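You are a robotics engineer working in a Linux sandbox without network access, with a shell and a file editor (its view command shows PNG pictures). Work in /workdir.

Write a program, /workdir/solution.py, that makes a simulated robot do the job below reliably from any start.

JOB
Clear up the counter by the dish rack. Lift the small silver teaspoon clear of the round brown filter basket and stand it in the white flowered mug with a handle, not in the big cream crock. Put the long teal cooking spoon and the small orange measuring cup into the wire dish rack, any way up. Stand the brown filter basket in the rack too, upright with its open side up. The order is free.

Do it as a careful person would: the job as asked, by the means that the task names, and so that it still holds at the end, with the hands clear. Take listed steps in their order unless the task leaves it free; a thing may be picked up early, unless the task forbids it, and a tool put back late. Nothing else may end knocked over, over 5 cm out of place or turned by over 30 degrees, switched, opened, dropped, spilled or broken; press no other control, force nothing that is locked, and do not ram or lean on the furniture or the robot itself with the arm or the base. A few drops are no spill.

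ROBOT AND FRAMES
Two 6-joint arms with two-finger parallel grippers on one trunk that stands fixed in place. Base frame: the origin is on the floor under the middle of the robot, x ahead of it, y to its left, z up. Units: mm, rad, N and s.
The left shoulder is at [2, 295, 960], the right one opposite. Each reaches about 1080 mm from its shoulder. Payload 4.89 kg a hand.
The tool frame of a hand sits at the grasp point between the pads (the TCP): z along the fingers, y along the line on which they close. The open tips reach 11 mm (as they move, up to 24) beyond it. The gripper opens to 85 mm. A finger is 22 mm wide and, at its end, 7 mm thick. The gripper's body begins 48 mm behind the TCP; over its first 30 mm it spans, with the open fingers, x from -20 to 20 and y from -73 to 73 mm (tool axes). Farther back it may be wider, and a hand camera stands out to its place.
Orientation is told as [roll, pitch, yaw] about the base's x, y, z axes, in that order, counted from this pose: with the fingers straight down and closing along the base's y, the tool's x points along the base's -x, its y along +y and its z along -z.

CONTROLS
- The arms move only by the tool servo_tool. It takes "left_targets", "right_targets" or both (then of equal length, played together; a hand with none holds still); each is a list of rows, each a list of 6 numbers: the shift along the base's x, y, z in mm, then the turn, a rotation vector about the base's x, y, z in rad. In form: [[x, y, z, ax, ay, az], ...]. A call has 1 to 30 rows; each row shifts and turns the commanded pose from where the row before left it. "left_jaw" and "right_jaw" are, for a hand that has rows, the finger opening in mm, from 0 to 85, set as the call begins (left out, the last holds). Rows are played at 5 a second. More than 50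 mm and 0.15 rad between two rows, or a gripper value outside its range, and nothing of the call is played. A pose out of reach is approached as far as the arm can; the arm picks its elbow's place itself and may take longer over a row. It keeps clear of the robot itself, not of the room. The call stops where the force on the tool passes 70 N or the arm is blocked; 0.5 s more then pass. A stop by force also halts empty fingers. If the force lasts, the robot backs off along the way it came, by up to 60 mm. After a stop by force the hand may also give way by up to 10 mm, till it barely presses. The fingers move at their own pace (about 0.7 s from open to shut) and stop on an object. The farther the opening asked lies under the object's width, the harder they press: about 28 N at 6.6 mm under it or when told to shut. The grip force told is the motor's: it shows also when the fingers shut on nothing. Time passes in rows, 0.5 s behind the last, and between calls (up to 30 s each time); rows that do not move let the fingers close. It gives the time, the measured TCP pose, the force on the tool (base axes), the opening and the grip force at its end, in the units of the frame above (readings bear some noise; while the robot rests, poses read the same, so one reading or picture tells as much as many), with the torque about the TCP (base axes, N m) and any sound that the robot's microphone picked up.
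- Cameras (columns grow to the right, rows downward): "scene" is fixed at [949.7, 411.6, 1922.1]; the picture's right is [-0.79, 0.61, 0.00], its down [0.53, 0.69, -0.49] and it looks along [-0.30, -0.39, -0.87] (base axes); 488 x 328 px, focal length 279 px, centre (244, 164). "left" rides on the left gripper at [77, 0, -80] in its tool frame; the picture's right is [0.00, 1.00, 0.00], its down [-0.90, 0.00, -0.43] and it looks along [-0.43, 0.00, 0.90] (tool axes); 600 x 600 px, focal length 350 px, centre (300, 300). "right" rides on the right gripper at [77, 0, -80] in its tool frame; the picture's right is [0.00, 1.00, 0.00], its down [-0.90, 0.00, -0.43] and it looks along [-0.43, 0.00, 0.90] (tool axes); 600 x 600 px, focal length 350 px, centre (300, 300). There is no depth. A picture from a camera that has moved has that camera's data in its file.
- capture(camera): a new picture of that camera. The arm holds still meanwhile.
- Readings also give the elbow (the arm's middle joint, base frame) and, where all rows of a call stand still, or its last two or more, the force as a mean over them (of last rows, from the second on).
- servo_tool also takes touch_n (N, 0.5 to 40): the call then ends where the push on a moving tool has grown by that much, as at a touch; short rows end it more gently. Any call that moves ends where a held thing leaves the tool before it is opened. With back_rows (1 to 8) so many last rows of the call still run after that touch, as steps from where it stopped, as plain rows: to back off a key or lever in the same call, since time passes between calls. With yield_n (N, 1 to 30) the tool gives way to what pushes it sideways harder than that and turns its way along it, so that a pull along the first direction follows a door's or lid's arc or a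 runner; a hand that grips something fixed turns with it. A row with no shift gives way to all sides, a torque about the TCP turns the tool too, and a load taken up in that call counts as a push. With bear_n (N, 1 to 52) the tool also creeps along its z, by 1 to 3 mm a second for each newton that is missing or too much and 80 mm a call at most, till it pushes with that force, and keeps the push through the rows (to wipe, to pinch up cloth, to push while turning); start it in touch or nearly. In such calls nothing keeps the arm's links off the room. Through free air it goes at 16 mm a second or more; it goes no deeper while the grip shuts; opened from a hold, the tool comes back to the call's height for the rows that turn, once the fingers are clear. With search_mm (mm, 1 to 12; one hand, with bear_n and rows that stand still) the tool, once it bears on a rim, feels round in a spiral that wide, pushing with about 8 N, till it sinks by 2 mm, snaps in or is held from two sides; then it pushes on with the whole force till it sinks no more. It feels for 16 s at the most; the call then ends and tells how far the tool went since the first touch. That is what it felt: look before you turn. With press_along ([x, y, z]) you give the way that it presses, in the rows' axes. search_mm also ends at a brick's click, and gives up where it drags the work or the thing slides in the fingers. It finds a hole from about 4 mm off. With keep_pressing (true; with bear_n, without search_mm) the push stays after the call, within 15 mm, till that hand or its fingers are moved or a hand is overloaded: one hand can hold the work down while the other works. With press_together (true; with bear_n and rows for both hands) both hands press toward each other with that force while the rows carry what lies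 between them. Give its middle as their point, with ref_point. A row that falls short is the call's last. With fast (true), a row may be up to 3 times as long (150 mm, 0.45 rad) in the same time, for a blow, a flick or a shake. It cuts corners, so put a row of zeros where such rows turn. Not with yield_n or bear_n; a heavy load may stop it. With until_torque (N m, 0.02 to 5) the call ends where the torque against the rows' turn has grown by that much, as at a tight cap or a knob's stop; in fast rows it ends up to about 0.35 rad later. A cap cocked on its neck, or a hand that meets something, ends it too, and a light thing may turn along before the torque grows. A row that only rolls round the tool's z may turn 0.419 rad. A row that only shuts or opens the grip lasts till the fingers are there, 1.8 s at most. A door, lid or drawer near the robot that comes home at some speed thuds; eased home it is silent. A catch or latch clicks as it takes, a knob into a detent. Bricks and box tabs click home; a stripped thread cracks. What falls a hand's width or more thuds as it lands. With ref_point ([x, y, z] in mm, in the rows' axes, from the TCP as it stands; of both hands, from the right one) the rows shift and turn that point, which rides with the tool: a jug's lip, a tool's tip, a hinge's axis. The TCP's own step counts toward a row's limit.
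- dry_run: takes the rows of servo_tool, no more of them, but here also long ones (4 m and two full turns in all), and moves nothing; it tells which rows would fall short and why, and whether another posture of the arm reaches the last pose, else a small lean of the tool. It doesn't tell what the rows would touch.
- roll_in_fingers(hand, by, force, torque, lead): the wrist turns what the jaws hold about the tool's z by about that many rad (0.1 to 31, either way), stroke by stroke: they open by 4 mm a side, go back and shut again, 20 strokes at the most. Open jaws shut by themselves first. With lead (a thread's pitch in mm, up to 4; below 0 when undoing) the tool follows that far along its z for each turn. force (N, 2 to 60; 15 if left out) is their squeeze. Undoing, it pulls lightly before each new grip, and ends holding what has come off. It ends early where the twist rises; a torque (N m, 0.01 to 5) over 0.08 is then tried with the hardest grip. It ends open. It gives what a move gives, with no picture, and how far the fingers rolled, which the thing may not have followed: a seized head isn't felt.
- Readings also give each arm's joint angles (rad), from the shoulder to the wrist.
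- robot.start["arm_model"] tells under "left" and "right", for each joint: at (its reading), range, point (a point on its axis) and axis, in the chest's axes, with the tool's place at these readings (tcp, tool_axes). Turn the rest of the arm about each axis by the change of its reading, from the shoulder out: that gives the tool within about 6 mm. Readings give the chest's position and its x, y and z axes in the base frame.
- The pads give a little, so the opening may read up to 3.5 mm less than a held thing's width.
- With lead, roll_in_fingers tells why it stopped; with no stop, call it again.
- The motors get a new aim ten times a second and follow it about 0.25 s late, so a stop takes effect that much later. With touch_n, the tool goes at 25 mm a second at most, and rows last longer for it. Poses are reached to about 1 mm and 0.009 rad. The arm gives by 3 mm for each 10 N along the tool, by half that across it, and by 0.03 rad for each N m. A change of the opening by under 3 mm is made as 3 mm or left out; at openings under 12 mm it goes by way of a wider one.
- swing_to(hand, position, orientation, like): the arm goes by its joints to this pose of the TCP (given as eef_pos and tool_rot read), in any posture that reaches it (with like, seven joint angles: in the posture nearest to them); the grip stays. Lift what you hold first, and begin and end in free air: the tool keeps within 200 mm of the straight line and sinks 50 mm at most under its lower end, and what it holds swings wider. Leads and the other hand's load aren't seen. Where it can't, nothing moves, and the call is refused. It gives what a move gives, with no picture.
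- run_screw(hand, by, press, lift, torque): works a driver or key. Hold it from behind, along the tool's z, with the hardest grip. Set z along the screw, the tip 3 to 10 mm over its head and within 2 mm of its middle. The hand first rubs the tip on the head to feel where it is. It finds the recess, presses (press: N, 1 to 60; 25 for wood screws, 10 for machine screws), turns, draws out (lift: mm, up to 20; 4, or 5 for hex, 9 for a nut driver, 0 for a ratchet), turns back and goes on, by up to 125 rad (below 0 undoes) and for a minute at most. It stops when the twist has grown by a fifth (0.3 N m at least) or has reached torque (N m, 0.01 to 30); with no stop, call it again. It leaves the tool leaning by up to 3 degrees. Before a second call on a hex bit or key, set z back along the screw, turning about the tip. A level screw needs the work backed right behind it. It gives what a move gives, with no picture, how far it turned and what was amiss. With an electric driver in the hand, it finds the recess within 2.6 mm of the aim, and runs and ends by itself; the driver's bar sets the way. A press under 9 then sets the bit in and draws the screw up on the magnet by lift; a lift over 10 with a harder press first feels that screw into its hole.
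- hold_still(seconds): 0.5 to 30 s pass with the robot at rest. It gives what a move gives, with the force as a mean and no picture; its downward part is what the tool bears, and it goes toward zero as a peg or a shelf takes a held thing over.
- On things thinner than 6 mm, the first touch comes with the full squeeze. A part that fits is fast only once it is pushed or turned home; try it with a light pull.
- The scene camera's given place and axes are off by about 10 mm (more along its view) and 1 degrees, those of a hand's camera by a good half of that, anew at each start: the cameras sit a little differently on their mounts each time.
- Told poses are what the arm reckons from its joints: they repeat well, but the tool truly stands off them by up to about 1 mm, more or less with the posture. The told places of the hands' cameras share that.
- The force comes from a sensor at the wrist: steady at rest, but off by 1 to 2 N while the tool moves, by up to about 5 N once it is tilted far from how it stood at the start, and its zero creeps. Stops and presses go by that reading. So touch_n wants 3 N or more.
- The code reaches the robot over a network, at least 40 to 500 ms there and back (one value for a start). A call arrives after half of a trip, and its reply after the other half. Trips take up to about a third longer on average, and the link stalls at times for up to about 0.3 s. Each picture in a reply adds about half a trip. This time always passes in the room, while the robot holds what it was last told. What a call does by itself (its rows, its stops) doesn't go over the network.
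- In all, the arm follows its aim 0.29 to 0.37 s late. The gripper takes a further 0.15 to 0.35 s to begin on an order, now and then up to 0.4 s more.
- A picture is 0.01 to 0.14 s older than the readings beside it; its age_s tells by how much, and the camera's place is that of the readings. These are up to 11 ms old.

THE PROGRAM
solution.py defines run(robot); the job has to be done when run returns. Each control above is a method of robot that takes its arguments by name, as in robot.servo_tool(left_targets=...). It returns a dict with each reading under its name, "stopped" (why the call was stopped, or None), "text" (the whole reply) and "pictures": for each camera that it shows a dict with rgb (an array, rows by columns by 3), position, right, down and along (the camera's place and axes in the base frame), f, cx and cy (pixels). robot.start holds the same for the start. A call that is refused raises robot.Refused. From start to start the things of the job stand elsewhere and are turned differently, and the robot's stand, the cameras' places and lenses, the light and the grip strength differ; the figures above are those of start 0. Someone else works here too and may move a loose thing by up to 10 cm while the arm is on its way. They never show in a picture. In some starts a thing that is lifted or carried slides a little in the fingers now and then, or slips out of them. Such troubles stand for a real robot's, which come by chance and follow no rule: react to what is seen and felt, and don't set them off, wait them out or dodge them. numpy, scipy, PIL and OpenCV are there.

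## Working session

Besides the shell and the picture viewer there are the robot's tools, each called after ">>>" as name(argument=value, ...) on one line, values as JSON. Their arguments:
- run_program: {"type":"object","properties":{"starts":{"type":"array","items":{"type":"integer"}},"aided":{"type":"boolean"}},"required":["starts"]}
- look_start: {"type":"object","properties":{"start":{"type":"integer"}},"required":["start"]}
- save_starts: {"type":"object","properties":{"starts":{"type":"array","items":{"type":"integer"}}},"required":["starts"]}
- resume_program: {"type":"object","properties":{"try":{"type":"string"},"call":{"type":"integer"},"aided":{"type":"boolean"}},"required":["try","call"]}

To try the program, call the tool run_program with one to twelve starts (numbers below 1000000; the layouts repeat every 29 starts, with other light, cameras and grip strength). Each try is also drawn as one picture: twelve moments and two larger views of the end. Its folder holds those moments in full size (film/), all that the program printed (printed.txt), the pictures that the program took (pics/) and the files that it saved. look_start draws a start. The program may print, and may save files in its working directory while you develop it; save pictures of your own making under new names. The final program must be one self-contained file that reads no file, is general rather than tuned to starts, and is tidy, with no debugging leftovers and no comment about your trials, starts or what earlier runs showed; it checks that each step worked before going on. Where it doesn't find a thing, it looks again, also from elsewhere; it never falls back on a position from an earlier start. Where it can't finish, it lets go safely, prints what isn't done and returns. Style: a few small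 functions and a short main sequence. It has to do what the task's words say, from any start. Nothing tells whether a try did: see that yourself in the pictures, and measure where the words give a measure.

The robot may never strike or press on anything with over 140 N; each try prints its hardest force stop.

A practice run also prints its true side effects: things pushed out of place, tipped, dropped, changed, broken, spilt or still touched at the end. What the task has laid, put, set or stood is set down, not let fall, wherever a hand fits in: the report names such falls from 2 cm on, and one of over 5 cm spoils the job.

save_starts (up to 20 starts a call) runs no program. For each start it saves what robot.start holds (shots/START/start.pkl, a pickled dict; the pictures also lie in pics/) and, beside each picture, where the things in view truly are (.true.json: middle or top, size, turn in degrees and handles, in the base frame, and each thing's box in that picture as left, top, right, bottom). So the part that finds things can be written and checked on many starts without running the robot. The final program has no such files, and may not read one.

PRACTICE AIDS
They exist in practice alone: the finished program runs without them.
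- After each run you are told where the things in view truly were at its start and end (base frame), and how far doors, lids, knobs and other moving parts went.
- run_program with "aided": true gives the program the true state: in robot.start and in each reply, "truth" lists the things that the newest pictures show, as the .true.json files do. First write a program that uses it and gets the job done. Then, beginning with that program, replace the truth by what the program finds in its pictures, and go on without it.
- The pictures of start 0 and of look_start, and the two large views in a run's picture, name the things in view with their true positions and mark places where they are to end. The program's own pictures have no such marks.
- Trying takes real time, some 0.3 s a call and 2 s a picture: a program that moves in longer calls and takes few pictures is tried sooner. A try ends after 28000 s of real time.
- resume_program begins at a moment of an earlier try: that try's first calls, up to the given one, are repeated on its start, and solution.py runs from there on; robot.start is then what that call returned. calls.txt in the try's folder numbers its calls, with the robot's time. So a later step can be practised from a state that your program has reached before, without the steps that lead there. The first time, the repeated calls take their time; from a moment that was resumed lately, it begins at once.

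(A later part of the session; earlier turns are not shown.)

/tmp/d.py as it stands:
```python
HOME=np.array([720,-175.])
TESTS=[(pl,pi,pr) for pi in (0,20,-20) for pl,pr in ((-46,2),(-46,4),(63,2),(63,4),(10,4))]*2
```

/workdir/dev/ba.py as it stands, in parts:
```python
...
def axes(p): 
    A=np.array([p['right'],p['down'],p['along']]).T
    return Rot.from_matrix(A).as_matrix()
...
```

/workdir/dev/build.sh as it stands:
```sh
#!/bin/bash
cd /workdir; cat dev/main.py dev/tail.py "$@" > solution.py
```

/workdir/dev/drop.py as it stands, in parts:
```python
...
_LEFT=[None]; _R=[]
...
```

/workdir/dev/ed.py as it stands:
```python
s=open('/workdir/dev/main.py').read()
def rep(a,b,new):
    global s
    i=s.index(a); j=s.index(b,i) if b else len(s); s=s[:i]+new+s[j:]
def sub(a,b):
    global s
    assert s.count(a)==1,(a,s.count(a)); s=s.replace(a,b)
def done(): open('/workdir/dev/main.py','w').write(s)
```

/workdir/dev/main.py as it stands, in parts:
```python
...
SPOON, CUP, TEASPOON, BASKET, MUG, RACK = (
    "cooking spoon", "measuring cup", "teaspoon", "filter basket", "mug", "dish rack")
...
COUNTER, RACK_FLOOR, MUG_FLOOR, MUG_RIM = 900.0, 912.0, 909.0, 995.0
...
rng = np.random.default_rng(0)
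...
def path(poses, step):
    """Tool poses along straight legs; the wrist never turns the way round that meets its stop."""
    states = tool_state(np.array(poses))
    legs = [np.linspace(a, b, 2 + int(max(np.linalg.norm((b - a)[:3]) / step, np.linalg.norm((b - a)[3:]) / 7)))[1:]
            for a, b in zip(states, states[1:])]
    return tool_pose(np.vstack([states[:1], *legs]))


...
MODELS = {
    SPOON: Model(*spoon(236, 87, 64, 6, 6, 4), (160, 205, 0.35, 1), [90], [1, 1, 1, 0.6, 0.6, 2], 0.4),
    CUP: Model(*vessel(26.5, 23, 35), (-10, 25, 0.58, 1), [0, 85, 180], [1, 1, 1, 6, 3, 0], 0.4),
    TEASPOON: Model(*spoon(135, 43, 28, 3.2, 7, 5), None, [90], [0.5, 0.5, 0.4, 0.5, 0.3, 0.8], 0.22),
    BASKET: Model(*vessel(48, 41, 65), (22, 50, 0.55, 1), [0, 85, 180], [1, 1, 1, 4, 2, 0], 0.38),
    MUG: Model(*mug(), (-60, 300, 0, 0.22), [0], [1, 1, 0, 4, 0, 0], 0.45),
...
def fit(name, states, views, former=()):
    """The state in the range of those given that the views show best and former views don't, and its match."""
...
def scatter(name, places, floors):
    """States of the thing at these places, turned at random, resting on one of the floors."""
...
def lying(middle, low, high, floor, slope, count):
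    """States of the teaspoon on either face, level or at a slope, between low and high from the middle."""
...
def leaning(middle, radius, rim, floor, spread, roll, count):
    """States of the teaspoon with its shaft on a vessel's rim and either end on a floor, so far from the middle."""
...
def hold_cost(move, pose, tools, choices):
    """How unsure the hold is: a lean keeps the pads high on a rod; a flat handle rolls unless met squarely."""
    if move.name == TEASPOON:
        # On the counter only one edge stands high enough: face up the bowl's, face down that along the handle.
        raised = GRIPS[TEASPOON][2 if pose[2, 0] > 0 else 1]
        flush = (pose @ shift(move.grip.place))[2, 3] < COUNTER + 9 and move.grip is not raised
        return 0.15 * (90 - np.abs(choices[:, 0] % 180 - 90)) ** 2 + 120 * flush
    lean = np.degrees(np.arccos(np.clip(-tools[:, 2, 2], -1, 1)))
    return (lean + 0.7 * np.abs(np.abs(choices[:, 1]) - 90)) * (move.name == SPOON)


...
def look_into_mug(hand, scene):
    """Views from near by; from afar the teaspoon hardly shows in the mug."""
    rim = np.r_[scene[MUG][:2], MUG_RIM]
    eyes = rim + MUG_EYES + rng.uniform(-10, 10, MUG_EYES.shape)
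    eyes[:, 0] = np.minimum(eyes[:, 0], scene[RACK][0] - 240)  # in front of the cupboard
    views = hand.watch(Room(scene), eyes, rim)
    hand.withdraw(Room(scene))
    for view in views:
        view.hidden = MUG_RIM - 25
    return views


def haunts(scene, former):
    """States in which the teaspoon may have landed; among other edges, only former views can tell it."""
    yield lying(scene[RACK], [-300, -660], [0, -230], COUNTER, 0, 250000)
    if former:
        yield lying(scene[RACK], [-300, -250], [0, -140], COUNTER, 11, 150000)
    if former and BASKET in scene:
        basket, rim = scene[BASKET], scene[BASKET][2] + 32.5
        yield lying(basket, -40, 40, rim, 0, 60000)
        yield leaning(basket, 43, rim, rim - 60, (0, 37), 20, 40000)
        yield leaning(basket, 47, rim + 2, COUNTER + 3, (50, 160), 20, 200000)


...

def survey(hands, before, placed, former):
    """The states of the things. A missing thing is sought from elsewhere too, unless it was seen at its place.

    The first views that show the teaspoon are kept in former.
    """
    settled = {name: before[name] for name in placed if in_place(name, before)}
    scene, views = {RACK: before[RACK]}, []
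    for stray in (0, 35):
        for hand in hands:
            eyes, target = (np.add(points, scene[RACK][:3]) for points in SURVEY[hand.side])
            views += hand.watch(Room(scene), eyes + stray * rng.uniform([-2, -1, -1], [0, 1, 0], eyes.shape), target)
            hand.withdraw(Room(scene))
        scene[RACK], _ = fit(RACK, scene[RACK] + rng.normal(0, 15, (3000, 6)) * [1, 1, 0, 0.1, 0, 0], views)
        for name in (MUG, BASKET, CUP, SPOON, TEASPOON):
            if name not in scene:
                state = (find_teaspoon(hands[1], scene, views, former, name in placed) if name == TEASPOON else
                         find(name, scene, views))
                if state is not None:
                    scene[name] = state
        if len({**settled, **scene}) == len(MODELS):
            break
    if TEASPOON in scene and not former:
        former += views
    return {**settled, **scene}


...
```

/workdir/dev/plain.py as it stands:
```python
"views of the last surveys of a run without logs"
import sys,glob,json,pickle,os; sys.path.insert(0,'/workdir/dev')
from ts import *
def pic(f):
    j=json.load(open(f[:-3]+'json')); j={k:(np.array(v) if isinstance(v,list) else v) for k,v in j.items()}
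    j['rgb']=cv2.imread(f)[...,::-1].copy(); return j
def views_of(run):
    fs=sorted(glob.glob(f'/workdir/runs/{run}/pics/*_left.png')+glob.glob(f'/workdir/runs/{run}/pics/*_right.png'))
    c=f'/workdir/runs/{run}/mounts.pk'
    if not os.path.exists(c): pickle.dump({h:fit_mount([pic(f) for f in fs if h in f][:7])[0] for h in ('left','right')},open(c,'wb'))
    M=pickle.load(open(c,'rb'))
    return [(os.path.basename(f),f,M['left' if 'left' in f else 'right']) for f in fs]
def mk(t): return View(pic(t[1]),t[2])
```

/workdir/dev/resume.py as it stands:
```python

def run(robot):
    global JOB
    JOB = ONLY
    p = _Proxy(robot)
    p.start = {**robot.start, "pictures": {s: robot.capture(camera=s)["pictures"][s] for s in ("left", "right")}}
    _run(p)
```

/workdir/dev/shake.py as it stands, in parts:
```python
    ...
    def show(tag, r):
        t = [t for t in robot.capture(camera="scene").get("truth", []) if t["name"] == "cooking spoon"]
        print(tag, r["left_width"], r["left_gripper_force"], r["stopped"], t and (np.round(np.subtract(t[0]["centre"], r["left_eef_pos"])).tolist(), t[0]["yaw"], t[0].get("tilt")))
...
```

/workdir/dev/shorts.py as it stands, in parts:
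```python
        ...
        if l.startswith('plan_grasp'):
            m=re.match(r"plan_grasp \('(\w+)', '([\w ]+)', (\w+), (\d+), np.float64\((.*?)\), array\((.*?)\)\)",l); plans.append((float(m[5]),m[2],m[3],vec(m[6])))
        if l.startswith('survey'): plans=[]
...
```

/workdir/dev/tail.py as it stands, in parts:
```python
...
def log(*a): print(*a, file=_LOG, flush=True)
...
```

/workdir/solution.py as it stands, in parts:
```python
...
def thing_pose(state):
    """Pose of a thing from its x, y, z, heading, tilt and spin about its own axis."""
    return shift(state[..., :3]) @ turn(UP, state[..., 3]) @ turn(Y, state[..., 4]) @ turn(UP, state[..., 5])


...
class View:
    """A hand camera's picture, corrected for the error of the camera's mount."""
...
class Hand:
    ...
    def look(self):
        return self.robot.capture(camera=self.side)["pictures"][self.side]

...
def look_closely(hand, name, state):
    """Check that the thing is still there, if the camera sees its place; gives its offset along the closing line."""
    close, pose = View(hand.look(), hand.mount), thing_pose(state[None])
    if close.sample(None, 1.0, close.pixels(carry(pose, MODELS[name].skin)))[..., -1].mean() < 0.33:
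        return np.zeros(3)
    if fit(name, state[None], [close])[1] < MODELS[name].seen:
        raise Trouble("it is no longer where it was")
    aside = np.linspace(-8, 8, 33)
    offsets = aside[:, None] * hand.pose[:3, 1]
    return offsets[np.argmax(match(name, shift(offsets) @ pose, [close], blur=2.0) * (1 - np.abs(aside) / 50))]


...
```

```bash
cd /workdir && cat > /tmp/e.py <<'E'
import sys; sys.path.insert(0,'/workdir/dev')
from ed import *
sub("view.hidden = MUG_RIM - 25","view.hidden = MUG_RIM - 40")
rep('def haunts(','def survey','''def haunts(scene, anywhere):
    """States in which the teaspoon may have landed: on the bare counter, or also at the tray and the basket."""
    yield lying(scene[RACK], [-300, -660], [0, -230], COUNTER, 0, 250000)
    if anywhere:
        yield lying(scene[RACK], [-300, -250], [0, -140], COUNTER, 11, 150000)
    if anywhere and BASKET in scene:
        basket, rim = scene[BASKET], scene[BASKET][2] + 32.5
        yield lying(basket, -40, 40, rim, 0, 60000)
        yield leaning(basket, 43, rim, rim - 60, (0, 39), 20, 40000)
        yield leaning(basket, 47, rim + 2, COUNTER + 3, (50, 160), 20, 200000)


def find_teaspoon(hand, scene, views, former, placed):
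    """The teaspoon's state or None. It is sought across the basket, in the mug, and where new edges show."""
    seen, finds = MODELS[TEASPOON].seen, []
    if BASKET in scene and not placed:
        places = scene[BASKET][:2] + rng.uniform(-16, 16, (15000, 2))
        finds.append(fit(TEASPOON, scatter(TEASPOON, places, [scene[BASKET][2] + 32.5]), views))
        if finds[0][1] > 1.3 * seen:
            return finds[0][0]
    if MUG in scene and former:
        standing = leaning(scene[MUG], 31, MUG_RIM, MUG_FLOOR, (0, 35), 90, 100000)
        state, score = fit(TEASPOON, standing, look_into_mug(hand, scene))
        if score > seen:
            return state
    finds += [fit(TEASPOON, states, views, former) for states in haunts(scene, former and not placed)]
    return max([(None, 0.72 * seen), *finds], key=lambda found: found[1])[0]


''')
done()
E
python3 /tmp/e.py; awk 'length>120' dev/main.py; echo "DIST=(30,230)" > /tmp/d.py; dev/build.sh /tmp/d.py dev/drop.py; cat > dev/tl.sh <<'E'
#!/bin/bash
for d in "$@"; do echo "== $d"; grep -E "^TEASPOON|TROUBLE|^set_down|jaw': 0\}" $d/log.txt | grep -v "^look_closely" | sed -E 's/\. / /g; s/  */ /g; s/^ [0-9]+ [rl] 1 .*jaw.: 0\} [0-9.]+ (.*) F.*w ([0-9.]+).*/   grip \1 w \2/; s/ t [0-9.]+$//; s/\.0//g' | awk '$0!=p; {p=$0}' | cut -c1-120 | sed -n "4,${N:-16}p"; done
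E
chmod +x dev/tl.sh
```

```text
(no output)
```

>>> run_program(starts=[300,301,302,303,304,305,306,308], aided=true)

```text
start 300: the program ran to its end; ended at 326 s after 113 calls; force stops 0; side effects: none; picture: runs/040_start300/film.png
truly, at the start (base frame, mm): teaspoon middle [860.0, -141.0, 969.0], turned 180.0 degrees; mug middle [766.0, -444.0, 948.0], turned 22.0 degrees; cooking spoon middle [695.0, 97.0, 911.0], turned -177.0 degrees; dish rack top [905.0, 135.0, 911.0], turned 180.0 degrees; coffee filter basket middle [860.0, -140.0, 933.0], turned 180.0 degrees; quarter cup measure middle [664.0, -284.0, 918.0], turned 153.0 degrees
truly, at the end (base frame, mm): teaspoon middle [755.0, -453.0, 962.0], turned -85.0 degrees; mug middle [766.0, -444.0, 948.0], turned 22.0 degrees; cooking spoon middle [695.0, 97.0, 911.0], turned -177.0 degrees; dish rack top [905.0, 135.0, 911.0], turned 180.0 degrees; coffee filter basket middle [860.0, -140.0, 933.0], turned 180.0 degrees; quarter cup measure middle [664.0, -284.0, 918.0], turned 153.0 degrees
truly, parts that move: glass cupboard left door turns from 0 (shut) to 95 (open) degrees: 0 at the start, 0 to 0 on the way, 0 at the end
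teaspoon: injected drop
done

start 301: the program ran to its end; ended at 329 s after 114 calls; force stops 0; side effects: none; picture: runs/040_start301/film.png
truly, at the start (base frame, mm): teaspoon middle [910.0, -142.0, 969.0], turned 180.0 degrees; mug middle [768.0, -423.0, 948.0], turned -156.0 degrees; cooking spoon middle [745.0, 97.0, 911.0], turned -177.0 degrees; dish rack top [955.0, 135.0, 911.0], turned 180.0 degrees; coffee filter basket middle [910.0, -140.0, 933.0], turned 180.0 degrees; quarter cup measure middle [847.0, -260.0, 918.0], turned 110.0 degrees
truly, at the end (base frame, mm): mug middle [768.0, -423.0, 948.0], turned -156.0 degrees; cooking spoon middle [745.0, 97.0, 911.0], turned -177.0 degrees; dish rack top [955.0, 135.0, 911.0], turned 180.0 degrees; coffee filter basket middle [910.0, -140.0, 933.0], turned 180.0 degrees; quarter cup measure middle [847.0, -260.0, 918.0], turned 110.0 degrees
truly, parts that move: glass cupboard left door turns from 0 (shut) to 95 (open) degrees: 0 at the start, 0 to 0 on the way, 0 at the end
teaspoon: injected drop
done

start 302: the program ran to its end; ended at 338 s after 113 calls; force stops 0; side effects: none; picture: runs/040_start302/film.png
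truly, at the start (base frame, mm): teaspoon middle [860.0, -142.0, 969.0], turned 180.0 degrees; mug middle [784.0, -358.0, 948.0], turned -109.0 degrees; cooking spoon middle [695.0, 97.0, 911.0], turned -177.0 degrees; dish rack top [905.0, 135.0, 911.0], turned 180.0 degrees; coffee filter basket middle [860.0, -140.0, 933.0], turned 180.0 degrees; quarter cup measure middle [751.0, -223.0, 918.0], turned -44.0 degrees
truly, at the end (base frame, mm): teaspoon middle [805.0, -342.0, 966.0], turned -66.0 degrees; mug middle [784.0, -358.0, 948.0], turned -109.0 degrees; cooking spoon middle [695.0, 97.0, 911.0], turned -177.0 degrees; dish rack top [905.0, 135.0, 911.0], turned 180.0 degrees; coffee filter basket middle [860.0, -140.0, 933.0], turned 180.0 degrees; quarter cup measure middle [751.0, -223.0, 918.0], turned -44.0 degrees
truly, parts that move: glass cupboard left door turns from 0 (shut) to 95 (open) degrees: 0 at the start, 0 to 0 on the way, 0 at the end
teaspoon: injected drop
done

start 303: the program ran to its end; ended at 802 s after 235 calls; force stops 0; side effects: none; picture: runs/040_start303/film.png
truly, at the start (base frame, mm): teaspoon middle [860.0, -192.0, 969.0], turned 180.0 degrees; mug middle [811.0, -469.0, 948.0], turned 109.0 degrees; cooking spoon middle [695.0, 47.0, 911.0], turned -177.0 degrees; dish rack top [905.0, 85.0, 911.0], turned 180.0 degrees; coffee filter basket middle [860.0, -190.0, 933.0], turned 180.0 degrees; quarter cup measure middle [708.0, -218.0, 918.0], turned 1.0 degrees
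truly, at the end (base frame, mm): teaspoon middle [870.0, -275.0, 904.0], turned 49.0 degrees; mug middle [811.0, -469.0, 948.0], turned 109.0 degrees; cooking spoon middle [695.0, 47.0, 911.0], turned -177.0 degrees; dish rack top [905.0, 85.0, 911.0], turned 180.0 degrees; coffee filter basket middle [860.0, -190.0, 933.0], turned -180.0 degrees; quarter cup measure middle [699.0, -218.0, 918.0], turned 2.0 degrees
truly, parts that move: glass cupboard left door turns from 0 (shut) to 95 (open) degrees: 0 at the start, 0 to 0 on the way, 0 at the end; glass cupboard right door turns from 0 (shut) to 95 (open) degrees: 0 at the start, 0 to 0 on the way, 0 at the end
teaspoon: injected drop
teaspoon: it slipped out of the fingers
teaspoon: no hand can get at it
teaspoon: no hand can get at it
teaspoon: no hand can get at it
teaspoon: no hand can get at it
teaspoon: no hand can get at it
teaspoon: it is no longer where it was
not done: teaspoon

start 304: the program ran to its end; ended at 705 s after 222 calls; force stops 0; side effects: none; picture: runs/040_start304/film.png
truly, at the start (base frame, mm): teaspoon middle [860.0, -92.0, 969.0], turned 180.0 degrees; mug middle [724.0, -396.0, 948.0], turned -172.0 degrees; cooking spoon middle [695.0, 147.0, 911.0], turned -177.0 degrees; dish rack top [905.0, 185.0, 911.0], turned 180.0 degrees; coffee filter basket middle [860.0, -90.0, 933.0], turned 180.0 degrees; quarter cup measure middle [714.0, -154.0, 918.0], turned 5.0 degrees
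truly, at the end (base frame, mm): mug middle [724.0, -396.0, 948.0], turned -172.0 degrees; cooking spoon middle [695.0, 147.0, 911.0], turned -177.0 degrees; dish rack top [905.0, 185.0, 911.0], turned 180.0 degrees; coffee filter basket middle [860.0, -89.0, 933.0], turned -180.0 degrees; quarter cup measure middle [714.0, -154.0, 918.0], turned 5.0 degrees; peppercorns jar middle [665.0, -570.0, 943.0], turned -150.0 degrees
truly, parts that move: glass cupboard left door turns from 0 (shut) to 95 (open) degrees: 0 at the start, 0 to 0 on the way, 0 at the end
teaspoon: it slipped out of the fingers
teaspoon: it slipped out of the fingers
teaspoon: it is no longer where it was
teaspoon: it is no longer where it was
teaspoon: it is no longer where it was
done

start 305: the program ran to its end; ended at 739 s after 264 calls; force stops 0; side effects: none; picture: runs/040_start305/film.png
truly, at the start (base frame, mm): teaspoon middle [860.0, -91.0, 969.0], turned 180.0 degrees; mug middle [812.0, -269.0, 948.0], turned 40.0 degrees; cooking spoon middle [695.0, 147.0, 911.0], turned -177.0 degrees; dish rack top [905.0, 185.0, 911.0], turned 180.0 degrees; coffee filter basket middle [860.0, -90.0, 933.0], turned 180.0 degrees; quarter cup measure middle [658.0, -73.0, 918.0], turned -103.0 degrees
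truly, at the end (base frame, mm): mug middle [812.0, -269.0, 948.0], turned 39.0 degrees; cooking spoon middle [695.0, 147.0, 911.0], turned -177.0 degrees; dish rack top [905.0, 185.0, 911.0], turned 180.0 degrees; coffee filter basket middle [860.0, -90.0, 933.0], turned 180.0 degrees; quarter cup measure middle [658.0, -73.0, 918.0], turned -103.0 degrees; peppercorns jar middle [665.0, -570.0, 943.0], turned -150.0 degrees
truly, parts that move: glass cupboard left door turns from 0 (shut) to 95 (open) degrees: 0 at the start, 0 to 0 on the way, 0 at the end
teaspoon: injected drop
teaspoon: the fingers did not get hold of it
teaspoon: it slipped out of the fingers
teaspoon: it is no longer where it was
teaspoon: it is no longer where it was
teaspoon: it is no longer where it was
teaspoon: it is no longer where it was
teaspoon: it is no longer where it was
not done: teaspoon

start 306: the program ran to its end; ended at 888 s after 267 calls; force stops 0; side effects: none; picture: runs/040_start306/film.png
truly, at the start (base frame, mm): teaspoon middle [810.0, -191.0, 969.0], turned 180.0 degrees; mug middle [645.0, -423.0, 948.0], turned -26.0 degrees; cooking spoon middle [645.0, 47.0, 911.0], turned -177.0 degrees; dish rack top [855.0, 85.0, 911.0], turned 180.0 degrees; coffee filter basket middle [810.0, -190.0, 933.0], turned 180.0 degrees; quarter cup measure middle [601.0, -222.0, 918.0], turned 85.0 degrees
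truly, at the end (base frame, mm): teaspoon middle [818.0, -111.0, 903.0], turned 89.0 degrees; mug middle [645.0, -423.0, 948.0], turned -26.0 degrees; cooking spoon middle [645.0, 47.0, 911.0], turned -177.0 degrees; dish rack top [855.0, 85.0, 911.0], turned 180.0 degrees; coffee filter basket middle [809.0, -190.0, 933.0], turned 180.0 degrees; quarter cup measure middle [601.0, -222.0, 918.0], turned 85.0 degrees; glass cupboard left door middle [838.0, -376.0, 1459.0], turned to 0.0 degrees (shut 0.0, open 95.0)
truly, parts that move: glass cupboard left door turns from 0 (shut) to 95 (open) degrees: 0 at the start, 0 to 0 on the way, 0 at the end
teaspoon: injected drop
teaspoon: no hand can get at it
teaspoon: no hand can get at it
teaspoon: no hand can get at it
teaspoon: no hand can get at it
teaspoon: no hand can get at it
teaspoon: it is no longer where it was
teaspoon: no hand can get at it
not done: teaspoon

start 308: the program ran to its end; ended at 473 s after 148 calls; force stops 0; side effects: none; picture: runs/040_start308/film.png
truly, at the start (base frame, mm): teaspoon middle [810.0, -141.0, 969.0], turned 180.0 degrees; mug middle [772.0, -423.0, 948.0], turned -31.0 degrees; cooking spoon middle [645.0, 97.0, 911.0], turned -177.0 degrees; dish rack top [855.0, 135.0, 911.0], turned 180.0 degrees; coffee filter basket middle [810.0, -140.0, 933.0], turned 180.0 degrees; quarter cup measure middle [695.0, -124.0, 918.0], turned -53.0 degrees; glass cupboard left door middle [838.0, -326.0, 1459.0], turned to 0.0 degrees (shut 0.0, open 95.0)
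truly, at the end (base frame, mm): mug middle [772.0, -423.0, 948.0], turned -31.0 degrees; cooking spoon middle [645.0, 97.0, 911.0], turned -177.0 degrees; dish rack top [855.0, 135.0, 911.0], turned 180.0 degrees; coffee filter basket middle [810.0, -140.0, 933.0], turned -180.0 degrees; quarter cup measure middle [695.0, -125.0, 918.0], turned -53.0 degrees; glass cupboard left door middle [838.0, -326.0, 1459.0], turned to 0.0 degrees (shut 0.0, open 95.0); peppercorns jar middle [615.0, -620.0, 943.0], turned -150.0 degrees
truly, parts that move: glass cupboard left door turns from 0 (shut) to 95 (open) degrees: 0 at the start, 0 to 0 on the way, 0 at the end
teaspoon: injected drop
done
```

```bash
cd /workdir && cp dev/main_v10.py solution.py; cp dev/main.py dev/main_v11.py; N=15 dev/tl.sh runs/040_start30[3456] ; N=9 dev/tl.sh runs/040_start30[0128]; grep -h "fit 1 1" runs/040_start30[45]/log.txt | cut -c1-100
```

```text
== runs/040_start303
pick_up TROUBLE injected drop
TEASPOON [ 767.2 -173.7 903.9 -103 -91.2 180 ] true [765, -174, 903] yaw -13 tilt 177
   grip [ 774 -132.2 925.3 1.3 -4.1 77.2] w 13.1
TEASPOON [ 870.7 -274 903.7 -40.8 91 180 ] true [870, -275, 904] yaw 49 tilt 0
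TEASPOON [ 871.4 -274.6 903.6 -40.7 91.9 180 ] true [870, -275, 904] yaw 49 tilt 0
TEASPOON [ 870.9 -274.6 903.8 -40.5 91.6 180 ] true [870, -275, 904] yaw 49 tilt 0
TEASPOON [ 871.4 -274.5 903.5 -40.6 91.8 180 ] true [870, -275, 904] yaw 49 tilt 0
TEASPOON [ 870.9 -274.4 904.2 -40.6 91.9 180 ] true [870, -275, 904] yaw 49 tilt 0
TEASPOON [ 868.9 -276.3 905.5 142.3 -93 180 ] true [870, -275, 904] yaw 49 tilt 0
pick_up TROUBLE it is no longer where it was
TEASPOON [ 871.6 -274.8 903.7 -40.6 92.1 180 ] true [870, -275, 904] yaw 49 tilt 0
== runs/040_start304
TEASPOON [850.5 -78.1 945.4 116.4 53 2.2] true [848, -78, 945] yaw 24 tilt 146
   grip [826.8 -32.6 996.5 -2.3 -7.4 -68.3] w 14.4
pick_up TROUBLE it slipped out of the fingers
TEASPOON [858.1 -68.6 944.6 127.6 48 -11 ] true [853, -74, 945] yaw 26 tilt 146
pick_up TROUBLE it is no longer where it was
TEASPOON [857.8 -68.7 942.4 126 47.3 -4.2] true [853, -74, 945] yaw 26 tilt 146
pick_up TROUBLE it is no longer where it was
TEASPOON [857.6 -68.9 944 126.8 47.9 -8.7] true [853, -74, 945] yaw 26 tilt 146
pick_up TROUBLE it is no longer where it was
TEASPOON [853.8 -76.2 949 117 53.7 -2.2] true [853, -74, 945] yaw 26 tilt 146
   grip [829.6 -31.1 998.4 -1.2 -8.2 -68.3] w 14.4
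set_down True
== runs/040_start305
pick_up TROUBLE injected drop
TEASPOON [ 767.5 -143.9 904.3 -53.2 91.8 180 ] true [768, -147, 904] yaw 36 tilt 0
   grip [ 794 -177.9 926.6 -0.5 -0.7 -53.2] w 0
pick_up TROUBLE the fingers did not get hold of it
TEASPOON [ 771.5 -140.7 904.3 -56.8 91.8 180 ] true [771, -144, 904] yaw 33 tilt 0
   grip [ 795.1 -175.4 924.9 -0 0.5 -56.4] w 13.2
TEASPOON [ 802 -259 969.8 100.1 23.5 179.8] true [799, -259, 969] yaw 11 tilt 114
pick_up TROUBLE it is no longer where it was
TEASPOON [ 798.8 -261.7 970.6 85.5 29.4 191.6] true [799, -259, 969] yaw 11 tilt 114
pick_up TROUBLE it is no longer where it was
TEASPOON [ 799.4 -261.2 970.2 90 25.4 193.7] true [799, -259, 969] yaw 11 tilt 114
pick_up TROUBLE it is no longer where it was
== runs/040_start306
pick_up TROUBLE injected drop
TEASPOON [ 818.7 -112.1 912.6 178.7 99.3 180 ] true [818, -111, 903] yaw 89 tilt 177
TEASPOON [ 814.7 -112.5 908.1 -1 -88.4 180 ] true [818, -111, 903] yaw 89 tilt 177
TEASPOON [ 816.2 -112.2 906.4 -0.5 -88.6 180 ] true [818, -111, 903] yaw 89 tilt 177
TEASPOON [ 814.9 -112.4 908 -1.4 -88.2 180 ] true [818, -111, 903] yaw 89 tilt 177
TEASPOON [ 815.2 -112.1 907.8 -0.8 -88.6 180 ] true [818, -111, 903] yaw 89 tilt 177
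TEASPOON None true [818, -111, 903] yaw 89 tilt 177
TEASPOON [ 765.6 -210 964.9 22.3 141.1 209.7] true [818, -111, 903] yaw 89 tilt 177
pick_up TROUBLE it is no longer where it was
TEASPOON None true [818, -111, 903] yaw 89 tilt 177
TEASPOON [ 855.2 -261.5 940.1 100.9 60 45.1] true [818, -111, 903] yaw 89 tilt 177
TEASPOON [ 815 -111.2 907.4 1.1 -88.5 180 ] true [818, -111, 903] yaw 89 tilt 177
== runs/040_start300
pick_up TROUBLE injected drop
TEASPOON [746.6 -89.7 912.3 80.5 79.7 180 ] true [747, -90, 912] yaw 170 tilt 10
   grip [ 740.9 -143.5 924.8 41.9 -7 -99.3] w 28.1
set_down True
TEASPOON [ 758.8 -448.9 962.2 184.1 145.1 182.1] true [755, -453, 962] yaw -85 tilt 53
== runs/040_start301
pick_up TROUBLE injected drop
TEASPOON [ 912.4 -117.6 967.9 -69 -92.1 180 ] true [912, -117, 966] yaw 21 tilt 176
   grip [884.7 -59.9 976.2 -2.7 -14.2 110.6] w 14.3
set_down True
TEASPOON [ 798.8 -410.3 965.4 15.3 29.6 -26.5] true [801, -412, 966] yaw -98 tilt 117
== runs/040_start302
pick_up TROUBLE injected drop
TEASPOON [ 791.3 -156.2 947.2 16.1 49.9 0.8] true [793, -156, 945] yaw -75 tilt 141
   grip [ 834.3 -144.7 998.8 6.6 -19.8 16.5] w 14.3
set_down True
TEASPOON [ 802.7 -343.5 967.4 -5.9 30.2 20 ] true [805, -342, 966] yaw -66 tilt 114
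== runs/040_start308
pick_up TROUBLE injected drop
TEASPOON [ 707.9 -59.8 914.2 -171 -84.1 180 ] true [710, -61, 911] yaw -81 tilt 173
   grip [763.2 -54.5 930.2 21.9 -35.9 4.7] w 14.3
set_down True
TEASPOON [ 645.2 -263.4 905.7 -88.5 -91.1 180 ] true [646, -262, 903] yaw 2 tilt 177
   grip [ 643.4 -218.6 926.4 -13.6 -0.7 91.8] w 13.3
     fit 1 1 0 [862.  -93.5 964.8  91.1  88.3 180. ] 0.55
     fit 1 1 0 [849.4 -78.8 946.8 114.   54.5   2.2] 0.37
     fit 1 1 0 [861.1 -63.6 940.6 129.1  46.8 -11. ] 0.05
     fit 1 1 0 [852.8 -65.4 942.5 121.   46.1  -4.2] 0.04
     fit 1 1 0 [861.3 -64.2 940.  129.   47.1  -8.7] 0.06
     fit 1 1 0 [855.1 -76.4 945.  115.1  56.7  -2.2] 0.3
     fit 1 1 0 [859.7 -91.1 966.5  91.5  86.9 180. ] 0.57
     fit 1 1 0 [ 768.8 -145.3  900.3  -53.8   88.8  180. ] 0.48
     fit 1 1 0 [ 772.3 -142.   900.3  -57.3   88.8  180. ] 0.56
     fit 1 1 0 [ 802.  -256.1  973.2   95.1   24.5  179.8] 0.11
     fit 1 1 0 [ 800.2 -260.   972.9   90.5   29.4  191.6] 0.19
     fit 1 1 0 [ 800.  -256.2  970.    91.1   24.2  193.7] 0.14
     fit 1 1 0 [ 802.1 -254.6  967.9   97.    23.8  182.4] 0.06
     fit 1 1 0 [ 800.8 -264.1  970.9   91.6   29.2  189.6] 0.17
```

```bash
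cd /workdir && awk '/INJECTED/{f=1} f' runs/040_start305/log.txt | grep -E "^plan_grasp" | head -18 | sed -E 's/np.float64//; s/array//; s/  */ /g; s/.teaspoon., //' | cut -c12-100; echo; awk '/INJECTED/{f=1} f' runs/040_start303/log.txt | grep -E -B3 "left the tool" | cut -c1-150;  awk '/INJECTED/{f=1} f' runs/040_start305/log.txt | grep -E -B3 "left the tool" | cut -c1-150
```

```text
('right', True, 26, (141.0), ([ 805. , -192.9, 914.2, -6.6, -1.1, -52.9])) t 9.1
('left', True, 26, (inf), ([ 799.3, -196.1, 912.6, 9.1, -29.5, 123.3])) t 9.6
('right', True, 26, (140.0), ([ 792.5, -177.3, 914.9, -0.6, -0.4, -53.2])) t 9.4
('left', True, 26, (629.0), ([ 788.5, -178.6, 914.1, 5.5, -20.4, -55.1])) t 10.1
('right', True, 42, (inf), ([ 741.4, -109. , 917.4, 9.3, 7. , -53.2])) t 9.6
('left', True, 42, (inf), ([ 737.8, -111. , 916.8, 19.2, -10.2, -52.2])) t 9.9
('right', True, 26, (147.0), ([ 805.9, -192. , 914.3, -6.5, -0.7, -56.6])) t 8.4
('left', True, 26, (inf), ([ 801.5, -193.6, 913.5, 0.8, -22.1, -59.3])) t 8.6
('right', True, 26, (139.0), ([ 794.6, -175.8, 915. , -0.2, 0.5, -56.8])) t 8.9
('left', True, 26, (506.0), ([ 789.8, -177.3, 913.9, 7.4, -23.5, -58.9])) t 9.4
('right', True, 42, (inf), ([ 747. , -106. , 917.2, 18.3, 2.9, -55.9])) t 9.1
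('left', True, 42, (inf), ([ 744.1, -106.1, 916.9, 18.7, -11.3, -55.8])) t 9.4
('right', True, 26, (5.0), ([ 797. , -231.5, 1039.3, -13.3, -2.4, -80.1])) t 6.3
('right', True, 26, (11.0), ([ 801.2, -222.2, 1033.7, -46.3, -0.5, -80.7])) t 6.0
('right', True, 26, (9.0), ([ 798.9, -227.2, 1036.8, -35.8, -2.7, -75.8])) t 6.3
('right', True, 26, (7.0), ([ 797.2, -229.7, 1039.7, -21.2, -2.4, -80.9])) t 5.9
('right', True, 26, (11.0), ([ 801.9, -221.9, 1033.3, -46.3, -0.6, -83. ])) t 6.2

  80 r 17  224.6 [ 776.3 -133.6 1147.2    2.    -4.    77.2] F [-0.4, 0.5, -0.2] w 13.1 28.2 
pick_up [-9.4  0.4  0.3] t 0.3
plan_place [ 823.3 -485.1 1019.     6.2  -69.6    7.2] t 3.0
  81 r 16  229.4 [ 788.6 -227.6 1149.1    3.1  -21.9   58.3] F [-1.0, 0.9, -1.5] w 0.0 21.9 stopped in row 5 (right hand): the held thing left the too
  111 r 17  327.4 [ 793.4 -176.1 1146.8    5.8  -16.4  -57. ] F [1.5, -0.2, -1.3] w 13.2 31.5 
pick_up [ 8.9 -0.6 -0.4] t 0.3
plan_place [ 804.  -281.1 1016.3  -49.2  -52.5  -42.6] t 2.8
  112 r 13  333.6 [ 805.3 -280.9 1147.8  -46.3  -70.3  -42.5] F [6.4, -2.2, -1.0] w 0.0 26.2 stopped in row 13 (right hand): the held thing left the t
```

```bash
cd /workdir && cat > /tmp/e.py <<'E'
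import sys; sys.path.insert(0,'/workdir/dev')
from ed import *
sub("+ 120 * flush","+ 150 * flush")
sub('''    close, pose = View(hand.look(), hand.mount), thing_pose(state[None])
''','''    close, pose = View(hand.look(), hand.mount), thing_pose(state[None])
    close.hidden = (state[2] - 10) * (name == TEASPOON)  # its lower half may be inside a vessel
''')
done()
E
python3 /tmp/e.py; python3 - <<'E'
import sys,base64; sys.path.insert(0,'/workdir/dev')
from plain import *
L={t[0][:3]:t for t in views_of('036_start271')}
V=[mk(L[k]) for k in ('034','036','039','043','045','047')]
blob=base64.b64encode(pickle.dumps([(v.eye.tolist(),v.axes.tolist(),float(v.focal),v.centre,cv2.imencode('.jpg',v.rgb,[1,96])[1].tobytes()) for v in V])).decode()
open('/tmp/f.py','w').write(f'''
import base64
_LEFT[0]=None; _R.append(0); ONLY=(TEASPOON,BASKET)
def _mk(t):
    v=View.__new__(View); v.hidden=0; v.eye,v.axes,v.focal,v.centre=np.array(t[0]),np.array(t[1]),t[2],t[3]; v.rgb=cv2.imdecode(np.frombuffer(t[4],np.uint8),1); return v
_sv=survey
def survey(hands,before,placed,former):
    if not former: former+=[_mk(t) for t in pickle.loads(base64.b64decode("{blob}"))]
    return _sv(hands,before,placed,former)
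''')
E
dev/build.sh /tmp/d.py dev/drop.py /tmp/f.py dev/resume.py; ls -la solution.py
```

```text
-rw-r--r-- 1 agent agent 645879 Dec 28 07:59 solution.py
```

>>> resume_program(try="036_start271", call=162, aided=true)

```text
start 271: the program ran to its end; ended at 1069 s after 198 calls; force stops 0; side effects: none; picture: runs/041_start271/film.png
truly, at the start (base frame, mm): teaspoon middle [860.0, -142.0, 969.0], turned 180.0 degrees; mug middle [766.0, -444.0, 948.0], turned 22.0 degrees; cooking spoon middle [695.0, 97.0, 911.0], turned -177.0 degrees; dish rack top [905.0, 135.0, 911.0], turned 180.0 degrees; coffee filter basket middle [860.0, -140.0, 933.0], turned 180.0 degrees; quarter cup measure middle [664.0, -284.0, 918.0], turned 153.0 degrees
truly, at the end (base frame, mm): teaspoon middle [758.0, -458.0, 969.0], turned -9.0 degrees; mug middle [766.0, -444.0, 948.0], turned 22.0 degrees; cooking spoon middle [893.0, 201.0, 919.0], turned -83.0 degrees; dish rack top [905.0, 135.0, 911.0], turned 180.0 degrees; coffee filter basket middle [828.0, 80.0, 945.0], turned 157.0 degrees; quarter cup measure middle [912.0, 126.0, 930.0], turned -167.0 degrees
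truly, parts that move: glass cupboard left door turns from 0 (shut) to 95 (open) degrees: 0 at the start, 0 to 0 on the way, 0 at the end; towel drawer slides from 0 (shut) to 402 (open) mm: -0 at the start, -0 to -0 on the way, -0 at the end; glass cupboard right door turns from 0 (shut) to 95 (open) degrees: 0 at the start, 0 to 0 on the way, 0 at the end
teaspoon: the fingers did not get hold of it
done
```

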